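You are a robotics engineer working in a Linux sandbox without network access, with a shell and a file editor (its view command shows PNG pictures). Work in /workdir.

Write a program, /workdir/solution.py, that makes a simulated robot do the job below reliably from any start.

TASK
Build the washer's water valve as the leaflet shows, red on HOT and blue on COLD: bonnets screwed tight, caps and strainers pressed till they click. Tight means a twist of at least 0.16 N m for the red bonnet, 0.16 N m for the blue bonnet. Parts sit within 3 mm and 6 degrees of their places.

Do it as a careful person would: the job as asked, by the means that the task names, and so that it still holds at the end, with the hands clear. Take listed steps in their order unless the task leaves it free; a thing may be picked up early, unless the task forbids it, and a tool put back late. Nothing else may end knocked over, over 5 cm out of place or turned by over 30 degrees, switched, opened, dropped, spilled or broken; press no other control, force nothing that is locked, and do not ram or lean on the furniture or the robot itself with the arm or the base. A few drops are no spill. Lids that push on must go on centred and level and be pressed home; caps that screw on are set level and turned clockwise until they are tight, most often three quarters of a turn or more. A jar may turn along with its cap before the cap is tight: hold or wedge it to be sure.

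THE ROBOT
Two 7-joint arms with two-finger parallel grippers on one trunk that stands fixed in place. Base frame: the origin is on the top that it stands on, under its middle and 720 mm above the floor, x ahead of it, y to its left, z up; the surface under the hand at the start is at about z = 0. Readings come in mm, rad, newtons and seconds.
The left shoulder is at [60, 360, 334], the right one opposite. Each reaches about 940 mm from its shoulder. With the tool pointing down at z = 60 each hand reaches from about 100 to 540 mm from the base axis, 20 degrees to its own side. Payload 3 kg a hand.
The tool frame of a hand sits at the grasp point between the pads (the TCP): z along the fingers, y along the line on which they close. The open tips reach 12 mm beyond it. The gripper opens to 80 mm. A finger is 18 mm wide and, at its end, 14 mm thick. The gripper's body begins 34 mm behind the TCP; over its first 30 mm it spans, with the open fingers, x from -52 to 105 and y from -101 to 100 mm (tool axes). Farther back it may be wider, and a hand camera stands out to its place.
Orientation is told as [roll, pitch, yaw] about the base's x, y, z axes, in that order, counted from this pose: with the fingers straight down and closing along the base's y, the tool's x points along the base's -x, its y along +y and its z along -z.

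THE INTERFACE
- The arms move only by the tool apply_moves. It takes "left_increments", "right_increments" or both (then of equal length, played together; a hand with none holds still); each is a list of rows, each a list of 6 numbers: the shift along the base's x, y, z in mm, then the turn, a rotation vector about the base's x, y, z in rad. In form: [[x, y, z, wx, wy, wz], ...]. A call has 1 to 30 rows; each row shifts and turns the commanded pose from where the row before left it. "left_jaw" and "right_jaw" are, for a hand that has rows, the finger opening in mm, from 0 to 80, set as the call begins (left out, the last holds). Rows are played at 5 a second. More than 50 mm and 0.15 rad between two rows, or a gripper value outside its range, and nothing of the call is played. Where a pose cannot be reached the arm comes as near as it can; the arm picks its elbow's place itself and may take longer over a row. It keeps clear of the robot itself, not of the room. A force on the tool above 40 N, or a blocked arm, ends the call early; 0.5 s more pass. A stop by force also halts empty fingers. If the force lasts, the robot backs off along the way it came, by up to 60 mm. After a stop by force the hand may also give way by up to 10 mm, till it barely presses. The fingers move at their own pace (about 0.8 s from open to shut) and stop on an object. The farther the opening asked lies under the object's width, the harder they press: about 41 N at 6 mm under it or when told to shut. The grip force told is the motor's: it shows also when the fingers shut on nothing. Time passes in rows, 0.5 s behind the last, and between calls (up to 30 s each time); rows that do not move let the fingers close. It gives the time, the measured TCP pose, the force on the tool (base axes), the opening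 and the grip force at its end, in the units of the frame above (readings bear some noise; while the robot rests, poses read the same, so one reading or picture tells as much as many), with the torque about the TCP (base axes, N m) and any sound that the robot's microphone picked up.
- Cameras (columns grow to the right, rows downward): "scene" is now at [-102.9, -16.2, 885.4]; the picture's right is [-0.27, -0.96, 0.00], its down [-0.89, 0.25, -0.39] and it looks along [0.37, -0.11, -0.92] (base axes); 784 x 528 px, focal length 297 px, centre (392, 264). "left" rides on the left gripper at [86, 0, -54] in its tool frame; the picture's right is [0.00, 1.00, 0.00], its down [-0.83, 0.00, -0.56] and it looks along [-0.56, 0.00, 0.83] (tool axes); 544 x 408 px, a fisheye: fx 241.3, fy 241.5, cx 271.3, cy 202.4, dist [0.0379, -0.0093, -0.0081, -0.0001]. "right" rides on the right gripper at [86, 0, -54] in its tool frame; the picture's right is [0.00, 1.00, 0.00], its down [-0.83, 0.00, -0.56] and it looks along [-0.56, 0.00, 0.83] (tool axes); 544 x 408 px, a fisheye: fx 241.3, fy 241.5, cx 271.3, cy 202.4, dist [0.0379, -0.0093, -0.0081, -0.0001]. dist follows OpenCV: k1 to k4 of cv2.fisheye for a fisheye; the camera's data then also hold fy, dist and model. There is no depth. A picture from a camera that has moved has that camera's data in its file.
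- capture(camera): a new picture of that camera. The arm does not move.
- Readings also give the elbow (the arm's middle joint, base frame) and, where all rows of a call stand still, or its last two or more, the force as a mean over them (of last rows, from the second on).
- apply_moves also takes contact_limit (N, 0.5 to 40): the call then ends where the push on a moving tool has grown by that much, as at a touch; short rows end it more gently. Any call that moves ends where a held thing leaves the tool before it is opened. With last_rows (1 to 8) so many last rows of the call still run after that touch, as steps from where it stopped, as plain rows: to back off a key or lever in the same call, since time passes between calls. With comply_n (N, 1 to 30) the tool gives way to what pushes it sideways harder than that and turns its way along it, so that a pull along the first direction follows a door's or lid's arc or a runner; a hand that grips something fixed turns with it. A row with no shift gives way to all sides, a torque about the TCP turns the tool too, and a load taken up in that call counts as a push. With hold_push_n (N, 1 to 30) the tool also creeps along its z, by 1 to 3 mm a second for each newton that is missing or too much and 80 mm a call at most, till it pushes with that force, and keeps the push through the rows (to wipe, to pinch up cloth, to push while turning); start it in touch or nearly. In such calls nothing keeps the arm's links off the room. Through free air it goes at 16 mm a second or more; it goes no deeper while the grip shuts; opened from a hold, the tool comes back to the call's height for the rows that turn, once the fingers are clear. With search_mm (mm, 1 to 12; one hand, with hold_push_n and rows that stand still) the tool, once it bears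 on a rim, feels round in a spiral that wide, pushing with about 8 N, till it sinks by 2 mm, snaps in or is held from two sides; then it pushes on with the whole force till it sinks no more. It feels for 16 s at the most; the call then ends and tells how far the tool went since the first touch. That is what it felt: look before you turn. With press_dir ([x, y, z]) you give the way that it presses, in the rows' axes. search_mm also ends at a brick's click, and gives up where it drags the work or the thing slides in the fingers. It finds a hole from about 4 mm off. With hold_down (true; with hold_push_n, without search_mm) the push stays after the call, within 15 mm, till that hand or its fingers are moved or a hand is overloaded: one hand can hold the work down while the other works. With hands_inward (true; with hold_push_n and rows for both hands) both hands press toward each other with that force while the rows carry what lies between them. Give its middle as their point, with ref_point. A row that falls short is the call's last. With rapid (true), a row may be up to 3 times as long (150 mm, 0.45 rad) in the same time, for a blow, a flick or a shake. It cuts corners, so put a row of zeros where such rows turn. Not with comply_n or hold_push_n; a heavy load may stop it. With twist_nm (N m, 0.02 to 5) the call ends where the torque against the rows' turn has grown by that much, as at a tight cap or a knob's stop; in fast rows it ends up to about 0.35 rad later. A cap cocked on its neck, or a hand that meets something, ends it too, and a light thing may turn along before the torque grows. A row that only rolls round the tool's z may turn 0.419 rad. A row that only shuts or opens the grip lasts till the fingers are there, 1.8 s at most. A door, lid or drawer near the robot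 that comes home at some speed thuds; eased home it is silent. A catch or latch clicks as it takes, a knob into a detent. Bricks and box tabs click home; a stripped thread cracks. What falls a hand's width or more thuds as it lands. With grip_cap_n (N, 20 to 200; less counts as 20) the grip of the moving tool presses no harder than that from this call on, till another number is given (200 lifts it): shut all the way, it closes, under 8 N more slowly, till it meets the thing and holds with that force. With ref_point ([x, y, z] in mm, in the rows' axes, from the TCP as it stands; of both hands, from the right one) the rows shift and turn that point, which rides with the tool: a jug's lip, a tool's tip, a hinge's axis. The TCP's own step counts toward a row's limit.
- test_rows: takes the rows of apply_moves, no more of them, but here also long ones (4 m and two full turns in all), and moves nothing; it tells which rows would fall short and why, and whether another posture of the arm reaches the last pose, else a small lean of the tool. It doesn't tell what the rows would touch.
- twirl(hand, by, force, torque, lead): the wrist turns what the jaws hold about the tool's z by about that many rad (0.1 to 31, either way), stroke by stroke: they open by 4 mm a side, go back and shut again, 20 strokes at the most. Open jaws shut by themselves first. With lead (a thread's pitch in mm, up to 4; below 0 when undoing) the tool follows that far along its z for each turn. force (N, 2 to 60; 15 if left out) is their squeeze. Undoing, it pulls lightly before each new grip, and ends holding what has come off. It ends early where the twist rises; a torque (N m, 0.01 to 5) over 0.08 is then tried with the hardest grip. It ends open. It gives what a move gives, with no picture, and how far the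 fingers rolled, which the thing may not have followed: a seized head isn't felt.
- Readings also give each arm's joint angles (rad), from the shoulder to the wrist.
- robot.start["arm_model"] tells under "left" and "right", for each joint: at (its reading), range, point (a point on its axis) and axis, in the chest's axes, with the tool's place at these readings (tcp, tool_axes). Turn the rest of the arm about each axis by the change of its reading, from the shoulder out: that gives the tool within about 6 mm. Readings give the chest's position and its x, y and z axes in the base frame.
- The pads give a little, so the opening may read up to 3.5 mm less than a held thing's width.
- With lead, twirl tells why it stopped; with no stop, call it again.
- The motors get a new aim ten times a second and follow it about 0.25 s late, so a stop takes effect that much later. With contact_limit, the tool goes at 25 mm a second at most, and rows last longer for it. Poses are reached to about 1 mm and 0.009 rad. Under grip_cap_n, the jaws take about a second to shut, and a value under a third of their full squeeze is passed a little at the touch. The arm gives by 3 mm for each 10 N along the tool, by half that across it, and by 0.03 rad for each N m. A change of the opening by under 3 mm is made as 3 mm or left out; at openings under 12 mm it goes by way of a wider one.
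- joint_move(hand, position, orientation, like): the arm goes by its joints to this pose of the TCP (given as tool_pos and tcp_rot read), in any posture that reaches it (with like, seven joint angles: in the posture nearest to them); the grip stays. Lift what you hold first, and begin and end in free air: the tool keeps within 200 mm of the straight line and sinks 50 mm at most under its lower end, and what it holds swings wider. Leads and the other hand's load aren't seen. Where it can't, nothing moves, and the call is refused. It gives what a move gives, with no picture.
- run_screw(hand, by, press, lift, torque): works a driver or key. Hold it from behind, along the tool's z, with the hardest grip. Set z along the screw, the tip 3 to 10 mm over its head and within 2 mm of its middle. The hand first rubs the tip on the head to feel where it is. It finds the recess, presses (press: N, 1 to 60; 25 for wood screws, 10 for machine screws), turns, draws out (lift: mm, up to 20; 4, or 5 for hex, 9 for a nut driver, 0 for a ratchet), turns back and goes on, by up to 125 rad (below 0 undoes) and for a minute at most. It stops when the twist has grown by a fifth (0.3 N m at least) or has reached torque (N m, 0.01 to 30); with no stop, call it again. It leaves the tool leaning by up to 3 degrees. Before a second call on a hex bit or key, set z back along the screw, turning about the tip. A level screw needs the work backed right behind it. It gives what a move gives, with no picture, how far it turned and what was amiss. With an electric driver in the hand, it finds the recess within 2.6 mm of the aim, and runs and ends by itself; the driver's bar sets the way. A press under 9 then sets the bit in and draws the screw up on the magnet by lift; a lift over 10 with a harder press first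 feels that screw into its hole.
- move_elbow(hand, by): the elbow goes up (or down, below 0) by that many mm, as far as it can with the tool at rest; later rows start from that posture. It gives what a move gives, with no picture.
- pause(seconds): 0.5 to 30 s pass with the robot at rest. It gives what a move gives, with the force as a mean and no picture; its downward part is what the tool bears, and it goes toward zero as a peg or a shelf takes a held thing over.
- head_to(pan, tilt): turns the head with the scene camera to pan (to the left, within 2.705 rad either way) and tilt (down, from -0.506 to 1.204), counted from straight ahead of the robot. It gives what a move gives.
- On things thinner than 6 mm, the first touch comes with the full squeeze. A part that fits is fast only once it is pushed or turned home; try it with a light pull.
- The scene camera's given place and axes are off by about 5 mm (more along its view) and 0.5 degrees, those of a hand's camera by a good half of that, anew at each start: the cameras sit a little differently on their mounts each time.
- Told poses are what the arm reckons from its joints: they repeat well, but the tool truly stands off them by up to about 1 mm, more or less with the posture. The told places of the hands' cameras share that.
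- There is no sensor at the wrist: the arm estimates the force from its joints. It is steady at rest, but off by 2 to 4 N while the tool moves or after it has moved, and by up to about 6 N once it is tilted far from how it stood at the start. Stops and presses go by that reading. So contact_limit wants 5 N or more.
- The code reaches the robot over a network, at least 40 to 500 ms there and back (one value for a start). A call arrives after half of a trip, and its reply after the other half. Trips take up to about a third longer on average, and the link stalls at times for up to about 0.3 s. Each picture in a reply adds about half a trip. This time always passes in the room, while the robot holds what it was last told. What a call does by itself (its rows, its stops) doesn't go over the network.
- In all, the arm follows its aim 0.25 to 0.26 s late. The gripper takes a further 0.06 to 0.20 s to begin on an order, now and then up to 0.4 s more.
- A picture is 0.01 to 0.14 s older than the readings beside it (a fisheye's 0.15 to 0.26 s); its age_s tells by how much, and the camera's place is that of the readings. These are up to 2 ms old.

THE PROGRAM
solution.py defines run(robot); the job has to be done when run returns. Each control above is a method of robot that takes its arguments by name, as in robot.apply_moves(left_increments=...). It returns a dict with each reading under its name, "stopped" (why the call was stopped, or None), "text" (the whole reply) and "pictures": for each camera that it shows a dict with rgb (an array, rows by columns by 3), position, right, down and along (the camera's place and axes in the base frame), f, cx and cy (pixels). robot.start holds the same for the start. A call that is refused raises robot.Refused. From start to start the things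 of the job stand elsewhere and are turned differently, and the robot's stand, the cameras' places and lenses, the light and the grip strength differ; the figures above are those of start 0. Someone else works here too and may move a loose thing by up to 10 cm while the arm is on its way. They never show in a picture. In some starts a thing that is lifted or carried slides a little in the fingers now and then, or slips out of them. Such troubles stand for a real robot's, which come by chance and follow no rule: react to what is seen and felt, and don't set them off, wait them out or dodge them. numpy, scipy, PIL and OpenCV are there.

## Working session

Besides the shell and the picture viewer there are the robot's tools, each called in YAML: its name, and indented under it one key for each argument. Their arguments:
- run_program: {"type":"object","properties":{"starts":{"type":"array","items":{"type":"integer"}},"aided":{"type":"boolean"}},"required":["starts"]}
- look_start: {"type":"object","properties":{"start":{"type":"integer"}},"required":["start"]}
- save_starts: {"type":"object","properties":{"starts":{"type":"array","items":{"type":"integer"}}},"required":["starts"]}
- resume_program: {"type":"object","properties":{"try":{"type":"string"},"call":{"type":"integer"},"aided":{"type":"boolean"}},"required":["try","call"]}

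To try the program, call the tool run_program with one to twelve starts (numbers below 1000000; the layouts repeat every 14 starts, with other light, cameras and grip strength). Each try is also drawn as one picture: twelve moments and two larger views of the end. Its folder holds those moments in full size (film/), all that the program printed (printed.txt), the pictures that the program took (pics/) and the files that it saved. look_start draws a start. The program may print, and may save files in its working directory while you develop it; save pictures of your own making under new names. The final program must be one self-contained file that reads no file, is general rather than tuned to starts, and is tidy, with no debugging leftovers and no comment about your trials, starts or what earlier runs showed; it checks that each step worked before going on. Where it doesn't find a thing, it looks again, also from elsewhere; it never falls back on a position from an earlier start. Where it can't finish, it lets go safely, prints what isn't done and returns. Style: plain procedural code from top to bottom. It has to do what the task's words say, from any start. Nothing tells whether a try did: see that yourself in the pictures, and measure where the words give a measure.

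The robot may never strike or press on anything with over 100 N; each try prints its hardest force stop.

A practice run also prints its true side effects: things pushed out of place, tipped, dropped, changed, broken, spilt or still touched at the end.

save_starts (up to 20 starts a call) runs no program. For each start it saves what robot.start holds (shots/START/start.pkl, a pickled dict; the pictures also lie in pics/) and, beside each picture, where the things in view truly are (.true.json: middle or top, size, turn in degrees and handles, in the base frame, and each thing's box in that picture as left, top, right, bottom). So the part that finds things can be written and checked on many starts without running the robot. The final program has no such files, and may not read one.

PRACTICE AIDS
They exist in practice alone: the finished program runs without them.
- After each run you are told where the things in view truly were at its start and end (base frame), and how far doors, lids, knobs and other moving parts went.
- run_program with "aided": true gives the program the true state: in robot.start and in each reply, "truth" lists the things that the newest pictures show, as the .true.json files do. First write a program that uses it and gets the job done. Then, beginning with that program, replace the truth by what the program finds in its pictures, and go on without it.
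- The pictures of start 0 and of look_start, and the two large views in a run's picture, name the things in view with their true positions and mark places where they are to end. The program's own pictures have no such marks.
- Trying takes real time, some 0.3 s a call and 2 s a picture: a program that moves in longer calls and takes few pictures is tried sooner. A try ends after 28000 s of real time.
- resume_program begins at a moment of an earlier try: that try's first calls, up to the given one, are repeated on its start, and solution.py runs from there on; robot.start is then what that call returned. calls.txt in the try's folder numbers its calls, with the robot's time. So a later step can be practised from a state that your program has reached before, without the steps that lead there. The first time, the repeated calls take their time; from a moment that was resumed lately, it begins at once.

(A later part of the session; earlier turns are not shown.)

```bash
cd /workdir; cat src/60_find.py src/65_world.py
```

```text
# ---------------------------------------------------------------- finding things

COLOURS = {  # light, warmth and green as counted from the table's, and how much each of them varies
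    "table": ((-0.15, 0.02, 0), (0.45, 0.1, 0.06)), "black": ((-1.15, 0.28, 0), (0.75, 0.24, 0.09)),
    "cream": ((0.3, 0.43, 0.02), (0.45, 0.14, 0.06)), "white": ((0.35, 0.31, 0), (0.45, 0.14, 0.06)),
    "steel": ((0, 0.28, 0), (0.6, 0.16, 0.08)), "gauze": ((-0.4, 0.1, 0), (0.45, 0.16, 0.06)),
    "shine": ((0.1, 0.34, 0), (1.1, 0.2, 0.1)),
    "plate": ((0.1, 0.28, 0), (0.5, 0.1, 0.06)), "paper": ((0, 0.38, 0), (1.0, 0.25, 0.12)),
    "bore": ((-0.5, 0.52, 0.03), (0.7, 0.16, 0.06)), "wood": ((0, 0.92, 0.08), (0.7, 0.26, 0.09)),
    "yellow": ((-0.35, 1.1, 0.31), (0.7, 0.55, 0.18)), "red": ((-0.5, 1.25, -0.45), (1.25, 0.7, 0.28)),
    "blue": ((-0.6, -0.75, -0.09), (1.4, 0.5, 0.15))}
PARTS = ("diaphragm", "red bonnet", "blue bonnet", "plunger", "coil", "red cap", "blue cap", "strainer", "holder")


def likeness(colour, name):
    mean, spread = np.array(COLOURS[name], np.float32)
    return np.exp(-0.5 * ((((colour - mean) / spread) ** 2).sum(-1)) ** 2 / 2)


def find_table(view):
    """Keeps the table's pose and half size, and the wall along its far side."""
    warmth = view["colour"][..., 1]
    blue = ((warmth > -0.12) & (warmth < 0.15) & (view["colour"][..., 0] > -0.8) & ~view["hidden"]).astype(np.uint8)
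    _, labels, stats, _ = cv2.connectedComponentsWithStats(cv2.morphologyEx(blue, cv2.MORPH_OPEN, np.ones((7, 7))))
    large = 1 + np.flatnonzero(stats[1:, 4] > 0.08 * stats[1:, 4].max())
    points = on_level(view, view["pixels"][np.isin(labels, large)])[:, :2]
    middle, size, angle = cv2.minAreaRect(points.astype(np.float32))
    yaw = np.radians(angle) + np.pi / 2 * (size[0] < size[1])
    yaw += np.pi * (np.dot(middle, (-np.sin(yaw), np.cos(yaw))) < 0)
    S["table"], S["table_half"] = pose((*middle, 0), yaw * UP), np.array([max(size), min(size)]) / 2
    S["wall"] = np.r_[S["table"][:3, 1], S["table"][:3, 1] @ S["table"][:3, 3] + S["table_half"][1] + 10]


def on_table(points, inset):
    return (np.abs(apply(np.linalg.inv(S["table"]), points)[..., :2]) < S["table_half"] - inset).all(-1)


def table_grid(step, inset):
    x, y = (np.linspace(-half, half, int(2 * half / step) + 1) for half in S["table_half"] - inset)
    return apply(S["table"], np.dstack(np.meshgrid(x, y, [0.0])).reshape(-1, 3))


def covered(view, shape, spare):
    """The pixels that a shape covers, if it is grown by spare."""
    depth, _ = cast(grown(shape, spare), view["pose"][:3, 3], view["rays"])
    return cv2.resize((depth < np.inf).astype(np.uint8), view["hidden"].shape[::-1]) > 0


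def clear_pixels(view, shape):
    """The pixels that look steeply at the table, past the robot and the given shape."""
    ground = on_level(view, view["pixels"])
    steep = unit(view["pose"][:3, 3] - ground)[..., 2] > 0.33
    return steep & on_table(ground, 14) & ~view["hidden"] & ~covered(view, shape, view["blur"])


def make_patch(view, clear, middle, half, cell):
    """A square of the picture around a point, turned to face the camera; its cells are measured at that point."""
    eye = view["pose"][:3, 3]
    across = unit(np.cross(view["pose"][:3, 1], middle - eye))
    steps = cell * np.arange(-int(half / cell), int(half / cell) + 1)
    points = middle + np.dstack(np.meshgrid(steps, steps)) @ np.array([across, np.cross(unit(middle - eye), across)])
    pixels = project(view, points)
    colour, seen = sample(view["colour"], pixels), sample(clear.astype(np.float32), pixels)
    return {"middle": middle, "points": points, "cell": cell, "eye": eye, "colour": colour, "seen": seen,
            "table": likeness(colour, "table"), "gains": {}}


def gain_of(patch, names):
    """For each cell of a patch: how much better one of the named colours explains it than the table does."""
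    if names not in patch["gains"]:
        like = np.max([likeness(patch["colour"], name) for name in names.split(" or ")], 0)
        patch["gains"][names] = patch["seen"] * (1.1 * like - patch["table"] - 0.1)
    return patch["gains"][names]


def slid(thing, eye, point):
    """The thing moved along the table till its heart lies on the line from the eye through a point."""
    heart = heart_of(thing)
    goal = eye + (point - eye) * (heart[2] - eye[2]) / min(point[2] - eye[2], -1)
    return {"kind": thing["kind"], "pose": shifted(thing["pose"], (goal - heart) * (1, 1, 0))}


def match(patch, thing, reach, hiding=()):
    """Shifts a thing by up to reach from the patch's middle, to where it explains the picture best."""
    eye, n = patch["eye"], int(reach / patch["cell"])
    inner = np.s_[n:len(patch["seen"]) - n]
    shape = shape_of(slid(thing, eye, patch["middle"]))
    _, piece = cast(shape + shapes_of(hiding), eye, unit(patch["points"][inner, inner] - eye))
    piece[piece >= len(shape)] = -1
    names = np.array([p[3] for p in shape] + ["none"])[piece]
    gain = sum(cv2.matchTemplate(gain_of(patch, name), (names == name).astype(np.float32), cv2.TM_CCORR)
               for name in {p[3] for p in shape})
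    i, j = np.unravel_index(gain.argmax(), gain.shape)
    seen, table = (patch[key][i:i + len(piece), j:j + len(piece)] for key in ("seen", "table"))
    inside = piece >= 0
    rim = ~inside & (cv2.dilate(inside.astype(np.uint8), np.ones((3, 3)), iterations=int(9 / patch["cell"]) + 1) > 0)
    thing = slid(thing, eye, patch["points"][i + len(piece) // 2, j + len(piece) // 2])
    away = eye - heart_of(thing)
    return dict(thing, gain=gain[i, j] * (patch["cell"] / np.linalg.norm(patch["middle"] - eye)) ** 2,  # a solid angle
                fit=gain[i, j] / (seen[inside].sum() + 1),  # from -1 on bare table to 1 where all colours agree
                seen=seen[inside].sum() / (inside.sum() + 1),
                free=(seen * table)[rim].sum() / (rim.sum() + 1),  # the share of its outline that borders on table
                error=0.01 * (away @ away) / away[2] + 40 * (1 - seen[rim].sum() / max(rim.sum(), 1)))


def polished(view, clear, thing, size):
    """A thing turned and shifted in ever smaller steps to explain the picture best."""
    for turn in (0.26, 0.26, 0.13, 0.06) if has_heading(thing) else (0, 0):
        patch = make_patch(view, clear, heart_of(thing), 1.6 * size, size / 28)
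        thing = max((match(patch, dict(thing, pose=pose(turn=by * UP) @ thing["pose"]), 0.2 * size)
                     for by in {0, -turn, turn}), key=lambda thing: thing["gain"])
    return thing


def guesses(view, clear, seed, kinds, size):
    """The few things of about this size, standing or lying, that explain the picture near a seed best."""
    patch = make_patch(view, clear, seed, 2 * size, size / 24)
    tried = []
    for kind in kinds:
        shown = max(np.maximum(gain_of(patch, piece[3]), 0).sum() for piece in SHAPES[kind][:2]) * patch["cell"] ** 2
        for attitude in attitudes(kind) if shown > 30 or kind == "strainer" else ():
            things = [{"kind": kind, "pose": rest_pose(kind, seed, yaw, attitude)} for yaw in RING]
            found = [match(patch, thing, 0.6 * size) for thing in things[:12 if has_heading(things[0]) else 1]]
            tried.append(max(found, key=lambda thing: thing["gain"]))
    return [polished(view, clear, thing, size) for thing in sorted(tried, key=lambda thing: -thing["gain"])[:4]]


def best_thing(view, clear, seed, kinds, size):
    return max(guesses(view, clear, seed, kinds, size), default=None,
               key=lambda thing: thing["gain"] * (1 if is_upright(thing) else 0.9))


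def match_at(view, clear, thing, reach, hiding=()):
    """How well a thing explains the picture within reach of where it is thought to be."""
    return match(make_patch(view, clear, heart_of(thing), 60 + reach, 1.3), thing, reach, hiding)


def gains_along(patch, shape):
    """For each cell of a patch: the distance to a shape, and the gain of the colour that it shows there."""
    depth, piece = cast(shape, patch["eye"], unit(patch["points"] - patch["eye"]))
    gains = np.array([gain_of(patch, name) for name in [p[3] for p in shape] + ["table"]])
    return depth, np.take_along_axis(gains, piece[None], 0)[0]


def backdrop(view, middle, half=50):
    """A patch round a point, with what the valve and the table would show there."""
    patch = make_patch(view, ~view["hidden"], middle, half, 0.014 * half)
    patch["behind"] = gains_along(patch, shapes_of(S["fixed"]))
    return patch


def evidence(patch, thing):
    """For each cell that a part covers: how much better the part explains it than the backdrop does."""
    (depth, gain), (far, without) = gains_along(patch, shape_of(thing)), patch["behind"]
    return (gain - without)[depth < far]


def best_fit(view, thing, starts, spread, frame, others=()):
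    """Fits a part from several starting poses; gives the fit that agrees best with edges, colours and belief."""
    patch = backdrop(view, heart_of(thing))
    scale, fits = np.abs(evidence(patch, thing)).sum() + 1, []
    for start in starts:
        T, share = fit_thing(view, dict(thing, pose=start), spread, (4, 4, 3, 2, 2), frame, others)
        fits.append(dict(thing, pose=T, share=share))
    return max(fits, key=lambda fit: fit["share"] + evidence(patch, fit).sum() / scale
               - 0.02 * np.linalg.norm(heart_of(fit) - heart_of(thing)))


def spun(T, turns):
    return [T @ pose(turn=turn * UP) for turn in turns]


def sharpened(view, thing, others):
    """A loose part laid onto the picture's edges, with the share of its edges that is found."""
    spread = [2, 2, 0.2, 1e-3, 1e-3, 0.08 if has_heading(thing) else 1e-3]
    others = [t for t in others if t["kind"] != thing["kind"] or apart(t, thing) > 30]
    turns = (0, -0.1, 0.1, -0.2, 0.2) if thing["kind"] == "coil" and is_upright(thing) else [0]
    return best_fit(view, thing, spun(thing["pose"], turns), spread, pose(heart_of(thing)), others)


def fallen_plunger(view, clear, holder):
    """The plunger that lies on the holder or by it, or None; it shows as a bright bar with dark flanks."""
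    shine = clear * likeness(view["colour"], "shine") * (1 - likeness(view["colour"], "table"))
    shine = cv2.GaussianBlur(cv2.morphologyEx(shine, cv2.MORPH_OPEN, np.ones((4, 4))), (0, 0), 2.5)
    eye, best = apply(np.linalg.inv(holder["pose"]), view["pose"][:3, 3]), np.zeros(3)
    for steps in (np.mgrid[-160:161:4, -128:129:4, 0:3.1:0.157], np.mgrid[-4:5, -4:5, -0.12:0.13:0.03]):
        x, y, yaw = steps.reshape(3, -1) + best[:, None]
        middles = np.stack([x, y, np.where((np.abs(x) < 55) & (np.abs(y) < 20), 26.8, 4.8)], 1)
        axes = np.stack([np.cos(yaw), np.sin(yaw), 0 * yaw], 1)[:, None]
        points = middles[:, None] + axes * np.linspace(-25, 25, 7)[:, None]
        free = cast(SHAPES["holder"], eye, unit(points - eye))[0] > np.linalg.norm(points - eye, axis=2)
        pixels = project(view, apply(holder["pose"], [points + side * np.cross(axes, UP) for side in (0, -9, 9)]))
        columns, rows = np.moveaxis(pixels.round().astype(int).clip(0, np.array(shine.shape[::-1]) - 1), -1, 0)
        core, left, right = shine[rows, columns]
        broadside = np.linalg.norm(np.cross(unit(points - eye), axes), axis=2)
        score = (free * broadside * (core - np.maximum(left, right))).mean(1)
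        k = score.argmax()
        best = np.array([x[k], y[k], yaw[k]])
    T = holder["pose"] @ pose(middles[k], yaw[k] * UP) @ pose((-26, 0, 0), (0, np.pi / 2, 0))
    return {"kind": "plunger", "pose": T} if score[k] > 0.45 else None


def plungers_at(view, clear, holder):
    """The plungers that stand in the holder's holes, or have fallen by it; only a hand's camera can tell."""
    if view["camera"] not in HANDS:
        return []
    holder["pose"], _ = fit_thing(view, holder, [3, 3, 0.1, 1e-3, 1e-3, 0.06], (5, 3, 2), holder["pose"])
    fallen = fallen_plunger(view, clear, holder) if "plunger" in S["fell"] else None
    plungers = [{"kind": "plunger", "pose": holder["pose"] @ pose(hole)} for hole in HOLDER_HOLES]
    found = []
    for plunger in [fallen] + plungers if fallen else plungers:
        seen = match_at(view, clear, plunger, 4, [holder])
        if seen["fit"] > 0.15 and seen["seen"] > 0.5:
            found.append(dict(seen, **plunger))
            clear = clear & ~covered(view, shape_of(plunger), 2)
    return found


def is_plain(thing):
    """Whether a match can be believed; pale parts look like bits of the robot, so they have to stand free."""
    least_free = {"plunger": 0.7, "strainer": 0.5, "diaphragm": 0.4}.get(thing["kind"], 0.15)
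    return thing["fit"] > 0.3 and thing["seen"] > 0.35 and thing["free"] > least_free


def find_things(view, clear, kinds, size, middle, reach):
    """The things of these kinds within reach of a place, the plainest first."""
    clear, things = clear.copy(), []
    steps = np.arange(-reach, reach, size / 10)
    grid = np.dstack(np.meshgrid(middle[0] + steps, middle[1] + steps, [size / 3]))
    pixels = project(view, grid)
    left = sample(clear * (1 - likeness(view["colour"], "table")), pixels)
    for _ in range(30):
        heat = cv2.GaussianBlur(left, (0, 0), 1.6)
        if heat.max() < 0.25:
            break
        seed = grid.reshape(-1, 3)[heat.argmax()]
        thing = best_thing(view, clear, seed, kinds, size)
        if thing and is_plain(thing):
            group = [thing] + (plungers_at(view, clear, thing) if thing["kind"] == "holder" else [])
            things += group
            clear &= ~covered(view, shapes_of(group), view["blur"] / 2)
            left = left * sample(clear.astype(np.float32), pixels)
            if left.flat[heat.argmax()] < 0.1:
                continue
        left = left * (np.linalg.norm(grid - seed, axis=2) > 0.4 * size)
    return things


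# ---------------------------------------------------------------- keeping track of the things

def look(camera):
    note(S["robot"].pause(seconds=0.5))
    return make_view(camera, S["robot"].capture(camera=camera)["pictures"][camera])


def apart(a, b):
    return np.linalg.norm((middle_of(a) - middle_of(b))[:2])


def is_gone(view, clear, thing):
    """Whether the picture shows bare table where a thing was."""
    best = match_at(view, clear, thing, min(thing["error"], 12))
    return best["seen"] > 0.9 and best["fit"] < -0.5


def is_same(old, new):
    """Whether a new sighting stands for an older one; a holder also stands for the plungers that were in it."""
    if new["kind"] == "holder" and old["kind"] == "plunger":
        return is_upright(old) and apart(old, new) < 45
    if "holder" in (old["kind"], new["kind"]):
        return old["kind"] == new["kind"] and apart(old, new) < 70
    return apart(old, new) < 16 + min(old["error"] + new["error"], 16)


def loose_pixels(view):
    """The pixels that may show loose things."""
    return clear_pixels(view, shapes_of(S["fixed"]) + grown(shape_of(S["leaflet"]), 7) + held_shape())


def keep_ends(new, rivals):
    """A lying part whose ends look alike is taken to point as it did, or else away from where it fell."""
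    if new["kind"] in S["fell"] and family(new["kind"]) in ("plunger", "coil", "cap") and is_lying(new):
        ways = [old["pose"][:3, 2] for old in rivals if old["kind"] == new["kind"] and is_lying(old)]
        if (ways + [middle_of(new) - S["fell"][new["kind"]]])[0][:2] @ new["pose"][:2, 2] < 0:
            new["pose"] = end_for_end(new)


def update_things(view, middle, reach):
    """Brings the list of loose things in line with a picture, within reach of a place; gives what it shows."""
    clear = loose_pixels(view)
    kinds = [kind for kind in PARTS if sum(t["kind"] == kind for t in S["fixed"]) < (1 if " " in kind else 2)]
    seen = find_things(view, clear, kinds, 42, middle, reach)
    things = [old for old in S["loose"] if not is_gone(view, clear, old)]
    for new in seen:
        rivals = [old for old in things if is_same(old, new)]
        keep_ends(new, rivals)
        errors = [old["error"] for old in rivals if (old["kind"], new["kind"]) != ("plunger", "holder")]
        if all(new["error"] < error + 2 for error in errors):
            things = [old for old in things if not any(old is rival for rival in rivals)] + [new]
    S["loose"] = things
    return seen


def look_around(hand, reach=170):
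    """A picture from the hand, and the things that it shows near the fingers."""
    view = look(hand)
    return view, update_things(view, S["tool"][hand][:3, 3] + 40 * S["tool"][hand][:3, 2], reach)


def go_to_rest(hand):
    if not any(travel(hand, S["rest"][hand]) for _ in range(3)):
        raise Trouble(f"the {hand} arm finds no way to its resting place")


def park():
    if S["working"]:
        go_to_rest(S["working"])
    S["working"] = None


def approach(hand, tool, posture):
    """Goes to the posture above a tool pose, and tells whether it got there; if not, that pose is barred."""
    if S["working"] != hand:
        park()
    S["working"] = hand
    there = travel(hand, posture)
    if not there:
        S["barred"].append((hand, tool))
    return there


def go_above(hands, tools, jaw=80, height=1):
    """Takes one of the empty hands that high above the handiest of some poses; gives that pose, or None."""
    for hand in sorted(hands, key=lambda hand: hand != S["working"]):
        for _ in range(3):
            found = best_approaches(hand, surroundings(hand), tools, jaw, height, near_posture(hand), 1)
            if not found:
                break
            if approach(hand, *found[0][1:]):
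                return found[0][1]
    return None


def find_stage(view):
    """Finds the table, the leaflet and the valve in a scene picture; tells whether all are there."""
    find_table(view)
    known = []
    for kind, size in (("leaflet", 330), ("valve", 120)):
        found = find_things(view, clear_pixels(view, shapes_of(known)), [kind], size, S["table"][:3, 3], 750)
        found = [thing for thing in found if thing["fit"] > 0.5]
        if not found:
            return False
        known.append(max(found, key=lambda thing: thing["gain"]))
    leaflet, valve = known
    leaflet["pose"], _ = fit_thing(view, leaflet, [8, 8, 0.1, 1e-3, 1e-3, 0.04], (4, 3, 2), leaflet["pose"])
    S.update(leaflet=leaflet, fixed=[valve], middle=valve["pose"][:3, 3])
    return True


def calibrate_hand(hand):
    """Looks at the valve from several sides to learn the camera's true place; gives the pictures and the valve."""
    valve, views = S["fixed"][0]["pose"], []
    for turn in (0, 0.8):
        for yaw in turn + np.arange(4) * np.pi / 2:
            tools = [valve @ pose((0, -25, 0)) @ tool_pose((0, 0, 125), yaw, lean) @ pose((-25, 0, 0))
                     for lean in (0, 0.25, -0.25, 0.4)]
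            if go_above([hand], tools) is not None:
                views.append(look(hand))
        if len(views) < 2:
            continue
        seen = [best_thing(view, clear_pixels(view, shape_of(S["leaflet"])), valve[:3, 3], ["valve"], 90)
                for view in views]
        offsets = [np.r_[t["pose"][:3, 3] - valve[:3, 3], turn_between(valve, t["pose"])] for t in seen if t]
        mount, fitted, share = calibrate(views, nudged(valve, np.median(offsets or [np.zeros(6)], 0)))
        if share > 0.6:
            S["mount"][hand] = mount
            return [dict(view, pose=view["told"] @ mount) for view in views], fitted
    raise Trouble(f"the {hand} camera does not make out the valve")


def survey():
    """Finds all things, parks the arms and calibrates the cameras on the valve."""
    first = make_view("scene", S["robot"].start["pictures"]["scene"])
    for pan in (0, 0.4, -0.4, None):
        if find_stage(first):
            break
        if pan is None:
            raise Trouble("the valve or the leaflet is not to be seen")
        note(S["robot"].head_to(pan=pan, tilt=1.15))
        first = look("scene")
    S["builder"] = "left" if S["middle"][1] < 0 else "right"
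    S["rest"] = {hand: resting_posture(hand) for hand in HANDS}
    for hand in HANDS:
        slide(hand, shifted(S["tool"][hand], max(355 - S["tool"][hand][2, 3], 0) * UP), jaw=80)
    for hand in (other(S["builder"]), S["builder"]):
        go_to_rest(hand)
    second = look("scene")
    find_stage(second)
    views, _ = calibrate_hand(other(S["builder"]))
    more, valve = calibrate_hand(S["builder"])
    shift = valve[:3, 3] - S["middle"]
    S["mount"]["scene"] = np.linalg.inv(second["told"]) @ shifted(second["told"], shift)
    S["fixed"][0]["pose"], S["middle"], S["lost at"] = valve, valve[:3, 3], valve[:3, 3]
    S["leaflet"]["pose"], S["table"] = shifted(S["leaflet"]["pose"], shift), shifted(S["table"], shift)
    for view in (first, second):
        update_things(dict(view, pose=shifted(view["pose"], shift)), S["table"][:3, 3], 750)
    for view in views + more:
        update_things(view, S["middle"], 330)


def known(kind):
    """The loose things of a kind, the surest and nearest first."""
    things = [thing for thing in S["loose"] if thing["kind"] == kind]
    return sorted(things, key=lambda t: np.linalg.norm(middle_of(t) - S["middle"]) + 10 * t["error"] - 500 * t["fit"])


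def look_at(spot):
    """Looks at a place from above, each time from another side."""
    tool = go_above(HANDS, [tool_pose((spot[0], spot[1], 150), yaw) for yaw in SPINS[::2]])
    if tool is not None:
        S["barred"] += [(S["working"], T) for T in spun(tool, (-0.5, 0, 0.5))]
        look_around(S["working"], 260)


def search(kind):
    """Looks for a part: at likely places, then with the scene camera, then from above all over the table."""
    likely = [middle_of(thing) for thing in S["loose"] if (thing["kind"] == "holder" and kind == "plunger")
              or (thing["kind"] in ("strainer", "diaphragm") and thing["error"] > 8 and thing["fit"] < 0.7)]
    for spot in [S["lost at"]] * 2 * (kind in S["fell"]) + likely:
        if not known(kind):
            look_at(spot)
    if not known(kind):
        park()
        update_things(look("scene"), S["table"][:3, 3], 750)
    for spot in sorted(table_grid(190, 110), key=lambda spot: np.linalg.norm(spot - S["lost at"])):
        if not known(kind):
            look_at(spot)
    if not known(kind):
        raise Trouble(f"no {kind} is to be found")
```

```bash
cd /workdir; cat src/70_choose.py src/80_handle.py
```

```text
# ---------------------------------------------------------------- choosing grips and places

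GRIPS = {  # how far along its axis a part is held standing and lying, how deep the fingers reach, and their openings
    "diaphragm": (21.7, 10, 12, 30, 46), "bonnet": (42, 43, 12, 36, 62), "plunger": (53, 45, 2.5, 30, 72),
    "coil": (32, 36, 6, 54, 54), "cap": (22, 20, 12, 46, 46), "strainer": (30, 31.5, 12, 32, 42)}
SITES = {  # a part's place along y and its height when home; how far above that it hovers, enters, comes to rest
    "diaphragm": (0, 43, 33, 7, 0), "bonnet": (0, 42, 42, 13, 7), "plunger": (0, 61, 57, 41, 15),
    "coil": (0, 58, 72, 56, 0), "cap": (0, 93, 39, 21, 1.5), "strainer": (INLET_Y, 28, 47, 13, 1.5)}
SPINS = np.radians(np.arange(0, 360, 15))
LEANS = (0, 0.25, -0.25, 0.45, -0.45, 0.65, 0.8)
LIFT = 76.0


def is_askew(in_hand):
    """Whether the fingers meet a part neither across its axis nor end to end, and so turn it as they shut."""
    return 0.2 < abs(in_hand[1, 2]) < 0.98


def opening(kind, in_hand):
    """How wide the jaws open round a part that lies so in the tool's frame: wider across its foot, or end to end."""
    at_foot, endwise = np.linalg.inv(in_hand)[2, 3] < 18, abs(in_hand[1, 2]) >= 0.98
    return GRIPS[family(kind)][4 if at_foot != endwise else 3] + 12 * is_askew(in_hand)


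def fitters(kind):
    """The hands that may fit a part; only the builder, the farther arm, has room to screw."""
    return [S["builder"], other(S["builder"])][:1 if family(kind) == "bonnet" else 2]


def tip_depth(lean):
    """How far the fingers' lowest corner lies under the tool's point."""
    return 12 * np.cos(lean) + 9 * abs(np.sin(lean))


def grips_on(thing, leans, along=None, yaws=(0, np.pi)):
    """The tool poses in which the fingers hold a part across its axis."""
    T, (standing, lying, depth, _, _) = thing["pose"], GRIPS[family(thing["kind"])]
    if is_lying(thing):
        x, y, z = apply(T, (0, 0, along or (lying if tilt_of(T) < 2 else min(lying, 13))))
        return [tool_pose((x, y, max(z - depth, 2.5) + tip_depth(lean)), np.arctan2(T[1, 2], T[0, 2]) + yaw, lean)
                for lean in leans for yaw in yaws]
    T = T if is_upright(thing) else end_for_end(thing)
    yaws = SPINS[np.abs(np.sin(SPINS)) > 0.8] if thing["kind"] == "coil" and not along else SPINS
    return [T @ tool_pose((0, 0, (along or standing) - 12 + tip_depth(lean)), yaw, lean)
            for lean in leans for yaw in yaws]


def reaching_grips_on(thing, back, along=None, yaws=(0, np.pi)):
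    """Grips at the steepest slants, drawn back so that the fingers' very ends hold a part in a tight corner."""
    return [shifted(tool, up * UP - back * unit(tool[:3, 2] * (1, 1, 0)))
            for tool in grips_on(thing, (-0.45, -0.62, 0.8, 0.95, 1.02), along, yaws) for up in {0, 8.5 - back}]


def grip_groups(thing):
    """Groups of grips that do to move a part to a better place, the surest first."""
    kind, middle = family(thing["kind"]), middle_height(thing["kind"])
    groups = [grips_on(thing, LEANS[:3]), grips_on(thing, LEANS[3:])]
    if kind == "bonnet" and is_lying(thing):  # by its ring
        pinch = pose((-22, 0, 9), (0, np.pi / 2, 0))
        groups += [[T for lean in (0, 0.35, -0.35, 0.6, -0.6)
                    for T in spun(thing["pose"] @ pose(turn=lean * UP) @ pinch, (np.pi / 2, -np.pi / 2))],
                   grips_on(thing, LEANS, 9)]
    if kind in ("plunger", "coil", "cap") and is_lying(thing):  # end to end
        tools = grips_on(thing, LEANS[:3], middle, (np.pi / 2, -np.pi / 2))
        groups.append([tool @ pose((side, 0, 0)) for tool in tools for side in (0, 8.5, -8.5)])
    groups.append(reaching_grips_on(thing, 5))
    if kind == "coil" and is_upright(thing):  # above its terminals
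        groups += [grips_on(thing, LEANS, 37.5), reaching_grips_on(thing, 5, 37.5)]
    if is_lying(thing):  # askew
        yaws = SPINS[np.abs(np.sin(2 * SPINS)) > 0.4]
        for along in {"bonnet": (49, 9), "plunger": (26, 45, 7)}.get(kind, [middle]):
            groups.append(grips_on(thing, LEANS, along, yaws) + reaching_grips_on(thing, 5, along, yaws))
    return groups + [reaching_grips_on(thing, 8.5)]


def is_barred(hand, tool):
    return any(np.linalg.norm((tool - barred)[:3, 3]) < 30 and np.linalg.norm(turn_between(tool, barred)) < 0.3
               for barred_hand, barred in S["barred"] if barred_hand == hand)


def best_approaches(hand, around, tools, jaw, height, near, enough=3):
    """(cost, tool pose, posture that high above it) for some of the poses that the hand can come straight down to."""
    balls = carried(np.array(tools), hand_balls(jaw))
    spare = hand_spare(around, balls)
    for z in np.linspace(0, height, 4)[1:]:
        if (spare > 0).any():
            spare[spare > 0] = np.minimum(spare[spare > 0], hand_spare(around, balls[spare > 0] + (0, 0, z, 0)))
    here = link_poses(hand, near)[0, 8]
    turns = np.array([np.linalg.norm(turn_between(here, tool)) for tool in tools])
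    leans = np.arccos(np.minimum([-tool[2, 2] for tool in tools], 1))
    guess = 0.1 * turns + 2 * (leans - leans.min()) + 0.08 * np.maximum(8 - spare, 0)
    found = []
    for k in np.argsort(guess):
        if spare[k] > 0 and len(found) < enough and not is_barred(hand, tools[k]):
            best = best_posture(hand, around, [shifted(tools[k], height * UP), tools[k]], near)
            if best:
                found.append((guess[k] + best[0], tools[k], best[1]))
    return sorted(found, key=lambda f: f[0])


def near_posture(hand):
    return S["joints"][hand] if S["working"] == hand else S["rest"][hand]


def picks(hand, thing, tools, ignore, enough=3):
    if not tools:
        return []
    in_hand = np.linalg.inv(tools[0]) @ thing["pose"]
    around = surroundings(hand, () if is_askew(in_hand) else ignore)
    return best_approaches(hand, around, tools, opening(thing["kind"], in_hand), LIFT, near_posture(hand), enough)


def is_in_view(kind, in_hand):
    """Whether the hand's camera can tell how a part is turned; for a coil it has to face the terminals."""
    return kind != "coil" or in_hand[0, 1] > 0


def ways_home(hand, in_hand, enough):
    """The approaches that bring the part in work home, as the hand holds it."""
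    kind, home = S["home"]["kind"], S["home"]["pose"]
    steepest = {"plunger": 0.89, "bonnet": 0.08}.get(family(kind), 0.2)
    if hand not in fitters(kind) or -in_hand[2, 2] < np.cos(steepest) or not is_in_view(kind, in_hand):
        return []
    tools = [T @ np.linalg.inv(in_hand) for T in spun(home, [0] if kind == "coil" else SPINS)]
    return best_approaches(hand, surroundings(hand), tools, opening(kind, in_hand), SITES[family(kind)][2],
                           near_posture(hand), enough)


def can_fit(hand, in_hand):
    key = hand, tuple(in_hand[:3, 1 if S["home"]["kind"] == "coil" else 2:3].round(2).flat)
    if key not in S["can fit"]:
        S["can fit"][key] = bool(ways_home(hand, in_hand, 1))
    return S["can fit"][key]


def fitting_picks(hand, thing, ignore, enough=3):
    """Picks that lead straight home; a plunger, which stands badly on the table, may be held at a slant."""
    is_aslant = abs(np.sin(2 * tilt_of(thing["pose"]))) > 0.2
    for lean in () if is_aslant else LEANS + (0.88,) if thing["kind"] == "plunger" else [0]:
        tools = [tool for tool in grips_on(thing, [lean]) if can_fit(hand, np.linalg.inv(tool) @ thing["pose"])]
        found = picks(hand, thing, tools, ignore, enough)
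        if found:
            return found
    return []


def righted(thing, tool):
    """The most upright attitude in which the hand, by leaning, can set a part down after this grip."""
    in_hand = np.linalg.inv(tool) @ thing["pose"]
    tools = [tool_pose((0, 0, 0), 0, lean) for lean in np.linspace(-0.8, 1.1, 20)]
    return min((T @ in_hand for T, lowest in zip(tools, table_gap(carried(np.array(tools), hand_balls(0))))
                if lowest + reach_along(placed(T @ in_hand, SHAPES[thing["kind"]]), -UP) > 1.2 or T is tools[8]),
               key=tilt_of)


def righting_picks(hand, thing, ignore, enough=3):
    """Picks after which a lying part can be stood up, or one on its head be laid down."""
    if is_upright(thing) or thing["kind"] == "plunger":
        return []
    most = tilt_of(thing["pose"]) - 1.1 if tilt_of(thing["pose"]) > 2 else 0.38
    tools = [tool for tool in grips_on(thing, (0.8, 0.7, -0.5, -0.4)) if tilt_of(righted(thing, tool)) < most]
    return picks(hand, thing, tools, ignore, enough)


def can_go_on(hand, thing, ignore):
    return any(fitting_picks(h, thing, ignore, 1) or righting_picks(h, thing, ignore, 1)
               for h in dict.fromkeys([hand, S["builder"]]))


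def free_spots(thing):
    """Places on the table with room for a part, the best first."""
    spots = table_grid(32, 65)
    spots = spots[np.linalg.norm(spots - S["middle"], axis=1) < 420]
    balls = np.c_[spots + 15 * UP, np.full(len(spots), 30)][:, None]
    around = surroundings(S["builder"], [thing])
    gap = np.min([shape_gap(balls, around["shape"]), room_gap(balls) - 25, ball_gap(balls, around["robot"]) - 20], 0)
    cost = (np.linalg.norm(spots - S["middle"], axis=1) - 5 * gap
            + 0.3 * np.linalg.norm(spots - thing["pose"][:3, 3], axis=1))
    return [spots[k] for k in np.argsort(cost) if gap[k] > 10]


def best_put(hand, thing, in_hand, attitude, near, anywhere=False):
    """(tool pose, posture above it, the part afterwards) to set a part down for its next step, or None."""
    kind, around, jaw = thing["kind"], surroundings(hand, [thing]), opening(thing["kind"], in_hand)
    best, least = None, np.inf
    for rank, spot in enumerate(free_spots(thing)[:100]):
        if least < 1.2 + 0.04 * rank:
            break
        after = {"kind": kind, "pose": rest_pose(kind, spot, 0, settled(kind, attitude))}
        if not (anywhere or has_heading(after) or can_go_on(hand, after, [thing])):
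            continue
        tools = np.array([rest_pose(kind, spot, yaw, attitude) @ np.linalg.inv(in_hand) for yaw in SPINS])
        tools[:, 2, 3] += np.clip(2 - table_gap(carried(tools, hand_balls(jaw))), 0, 5)  # the fingers may end lower
        for cost, tool, posture in best_approaches(hand, around, tools, jaw, LIFT, near, 8 if is_lying(after) else 4):
            after = {"kind": kind, "pose": rest_pose(kind, spot, 0, settled(kind, tool @ in_hand))}
            if cost + 0.02 * rank < least and (anywhere or can_go_on(hand, after, [thing])):
                best, least = (tool, posture, after), cost + 0.02 * rank
    return best


def next_step(thing):
    """(hand, tool pose, posture above it, attitude in which to set the part down or None to fit it), or None."""
    hands = sorted(HANDS, key=lambda hand: hand != S["builder"])
    for hand in hands:
        for _, tool, posture in fitting_picks(hand, thing, [thing]):
            return hand, tool, posture, None
        for _, tool, posture in righting_picks(hand, thing, [thing]):
            if best_put(hand, thing, np.linalg.inv(tool) @ thing["pose"], righted(thing, tool), posture):
                return hand, tool, posture, righted(thing, tool)
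    attitude = settled(thing["kind"], thing["pose"])
    for tools in grip_groups(thing):
        for hand in hands:
            for _, tool, posture in picks(hand, thing, tools, [thing]):
                if best_put(hand, thing, np.linalg.inv(tool) @ thing["pose"], attitude, posture):
                    return hand, tool, posture, attitude
    return None


# ---------------------------------------------------------------- taking parts and setting them down

def forget(thing):
    S["loose"] = [t for t in S["loose"] if t is not thing]


def has_room(around, tool, jaw):
    """Whether the hand can still come straight down to a pose, now that the things around it are seen afresh."""
    balls = carried(np.array([shifted(tool, z * UP) for z in (0, 20, 40)]), hand_balls(jaw))
    return shape_gap(balls, around["shape"]).min() > 0.5


def lower(hand, tool, beyond):
    """Goes gently down till the hand touches something, or is that far under a pose; gives the height left."""
    way = S["tool"][hand][2, 3] - tool[2, 3] + beyond
    if way > 0.5:
        slide(hand, shifted(aim_of(hand), -way * UP), step=2.5, contact_limit=6)
    return S["tool"][hand][2, 3] - tool[2, 3]


def is_hollow(view, cap):
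    """Whether a standing cap shows its dark bore."""
    top = middle_of(cap) + middle_height(cap["kind"]) * UP
    bore, rim = (sample(view["colour"][..., 0], project(view, ring_edge(*top, r)[:, :3])).mean() for r in (4, 10.4))
    return bore < rim - 0.3


def look_closely(hand, thing):
    """A part as the hand's camera shows it now, or None; its former pose is tried along with the fresh sighting."""
    view, seen = look_around(hand)
    kind = thing["kind"]
    rivals = [new for new in seen if new["kind"] == kind and apart(new, thing) < 45]
    if kind != "plunger":
        clear = loose_pixels(view)
        more = [polished(view, clear, thing, 42)]
        if kind in S["fell"]:
            more += guesses(view, clear, heart_of(thing), [kind], 42) + [match_at(view, clear, thing, 8)]
        rivals += filter(is_plain, more)
    others = S["fixed"] + S["loose"]
    weight = 4 if kind == "strainer" else 1  # gauze looks much like the table, so its edges count for more
    now = max((sharpened(view, rival, others) for rival in rivals), default=None,
              key=lambda fit: fit["share"] ** weight * fit["gain"])
    if now is None and kind == "plunger":  # its steel may mirror the table, and show by its edges alone
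        now = next((t for t in [sharpened(view, thing, others)] if t["share"] > 0.6), None)
    forget(thing)
    if now is None:
        S["lost at"] = middle_of(thing)
        return None
    if family(kind) == "cap" and not is_lying(now) and is_hollow(view, now) == is_upright(now):
        now["pose"] = end_for_end(now)
    axis = now["pose"][:3, 2]
    if kind != "coil" and axis @ thing["pose"][:3, 2] > 0.9:  # a round part is taken to have kept its spin
        now["pose"] = now["pose"] @ pose(turn=(turn_between(now["pose"], thing["pose"]) @ axis) * UP)
    S["loose"] = [old for old in S["loose"] if not is_same(old, now)] + [now]
    return now


def grip(hand, thing, tool):
    """Comes straight down on a part and shuts the fingers on it."""
    kind, in_hand = thing["kind"], np.linalg.inv(tool) @ thing["pose"]
    jaw = opening(kind, in_hand)
    narrowest, widest = (3, jaw - 6) if is_askew(in_hand) else (jaw - 27, jaw - 14)
    set_jaw(hand, jaw)
    slide(hand, shifted(tool, 45 * UP))
    slide(hand, tool, contact_limit=8)
    arrived = miss(hand, tool) < 3
    if arrived:
        set_jaw(hand, 0)
    if not narrowest < S["jaw"][hand] < widest:
        set_jaw(hand, jaw)
        S["barred"].append((hand, tool))
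        S["lost at"] = middle_of(thing)
        raise Trouble(f"the fingers do not feel the {kind} where it was seen" if arrived
                      else f"the hand is stopped on its way down to the {kind}")
    forget(thing)
    S["held"] = {"kind": kind, "pose": in_hand, "attitude": settled(kind, thing["pose"])}


def pick(hand, thing, tool, posture):
    """Looks at a part from above, grips it and lifts it; tells False if things no longer stand as planned."""
    now = look_closely(hand, thing) if approach(hand, tool, posture) else None
    if now is None or apart(now, thing) > 14 or np.linalg.norm(turn_between(thing["pose"], now["pose"])) > 0.3:
        return False
    in_hand = np.linalg.inv(tool) @ thing["pose"]
    tool = now["pose"] @ np.linalg.inv(in_hand)
    if not has_room(surroundings(hand, [now]), tool, opening(now["kind"], in_hand)):
        return False
    grip(hand, now, tool)
    rise(hand)
    return True


def swung(view, tool, thing):
    """A held part as it is, or swung between the pads and slid along itself if that fits the picture clearly better."""
    patch, pivot = backdrop(view, apply(tool, (10, 0, 10)), 80), tool @ pose((0, 0, 3))
    own = np.linalg.inv(pivot) @ thing["pose"]
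    poses = [pivot @ pose((0, 0, drop), (0, turn, 0)) @ own @ pose(-slip * UP)
             for turn in np.linspace(-2, 2, 33) for drop in (0, 5) for slip in (0, 7, 14)]
    poses.sort(key=lambda T: -evidence(patch, dict(thing, pose=T)).sum())
    rival = best_fit(view, dict(thing, pose=poses[0]), poses[:10], [2, 0.6, 2, 0.005, 0.08, 1e-3], tool)
    old, new = evidence(patch, thing), evidence(patch, rival)
    lead = rival["share"] - thing["share"] + (new.sum() - old.sum()) / (np.abs(new).sum() + 1)
    return rival if lead > 0.35 else thing


def measure_hold(hand, view):
    """Brings the held part's pose in the hand up to date; tells False if it has not just slid, but swung round."""
    check_hold(hand)
    tool, held = S["tool"][hand], S["held"]
    before = dict(held, pose=tool @ held["pose"])
    starts = [shifted(before["pose"], -drop * UP) for drop in np.arange(0, 10, 1.5)]
    after = best_fit(view, before, starts, [0.5, 0.6, 1, 0.005, 0.02, 1e-3], tool)
    if after["share"] < 0.5:
        after = swung(view, tool, after)
    held["pose"] = np.linalg.inv(tool) @ after["pose"]
    steady = np.linalg.norm(turn_between(before["pose"], after["pose"])) < 0.15
    if not steady:
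        held["attitude"] = righted(after, tool)
    return steady


def let_go(hand):
    """Opens the fingers, and lifts them clear."""
    check_hold(hand)
    set_jaw(hand, opening(S["held"]["kind"], S["held"]["pose"]))
    S["held"] = None
    rise(hand)
    set_jaw(hand, 80)


def put(hand, attitude):
    """Sets the held part down on a free place of the table.

    A touch too high up is first taken for something in the way; the second time the part itself hangs lower."""
    held, kind, highest = S["held"], S["held"]["kind"], 9
    for _ in range(6):
        thing = dict(held, pose=S["tool"][hand] @ held["pose"])
        plan = (best_put(hand, thing, held["pose"], attitude, S["joints"][hand])
                or best_put(hand, thing, held["pose"], attitude, S["joints"][hand], anywhere=True))
        if plan is None:
            break
        tool, posture, after = plan
        place = tool @ held["pose"]
        if not approach(hand, tool, posture):
            continue
        if not measure_hold(hand, look_around(hand)[0]):
            attitude = held["attitude"]
            continue
        tool, around = place @ np.linalg.inv(held["pose"]), surroundings(hand)
        load = carried(tool[None], load_balls(hand))
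        if has_room(around, tool, opening(kind, held["pose"])) and shape_gap(load, around["shape"]) > 5:
            if not slide(hand, shifted(tool, 14 * UP), contact_limit=10)["stopped"]:
                lower(hand, tool, 10)
            if S["tool"][hand][2, 3] - tool[2, 3] < highest:
                let_go(hand)
                S["loose"].append(dict(after, error=12.0, fit=1.0))
                look_around(hand)
                return
            S["barred"].append((hand, tool))
            highest = LIFT
            rise(hand)
    raise Trouble(f"there is no place to set the {kind} down")


def first_step(kind):
    for thing in known(kind):
        step = next_step(thing)
        if step:
            return thing, step
    S["loose"], S["barred"] = [thing for thing in S["loose"] if thing["kind"] != kind], []
    raise Trouble(f"no hand can get at the {kind}")


def fetch(kind):
    """Brings a part into a hand that can fit it, by way of the table and the other hand where needed."""
    for _ in range(14):
        if not known(kind):
            search(kind)
        thing, (hand, tool, posture, attitude) = first_step(kind)
        if pick(hand, thing, tool, posture):
            if attitude is None:
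                return
            put(hand, attitude)
    raise Trouble(f"the {kind} does not come to hand")
```

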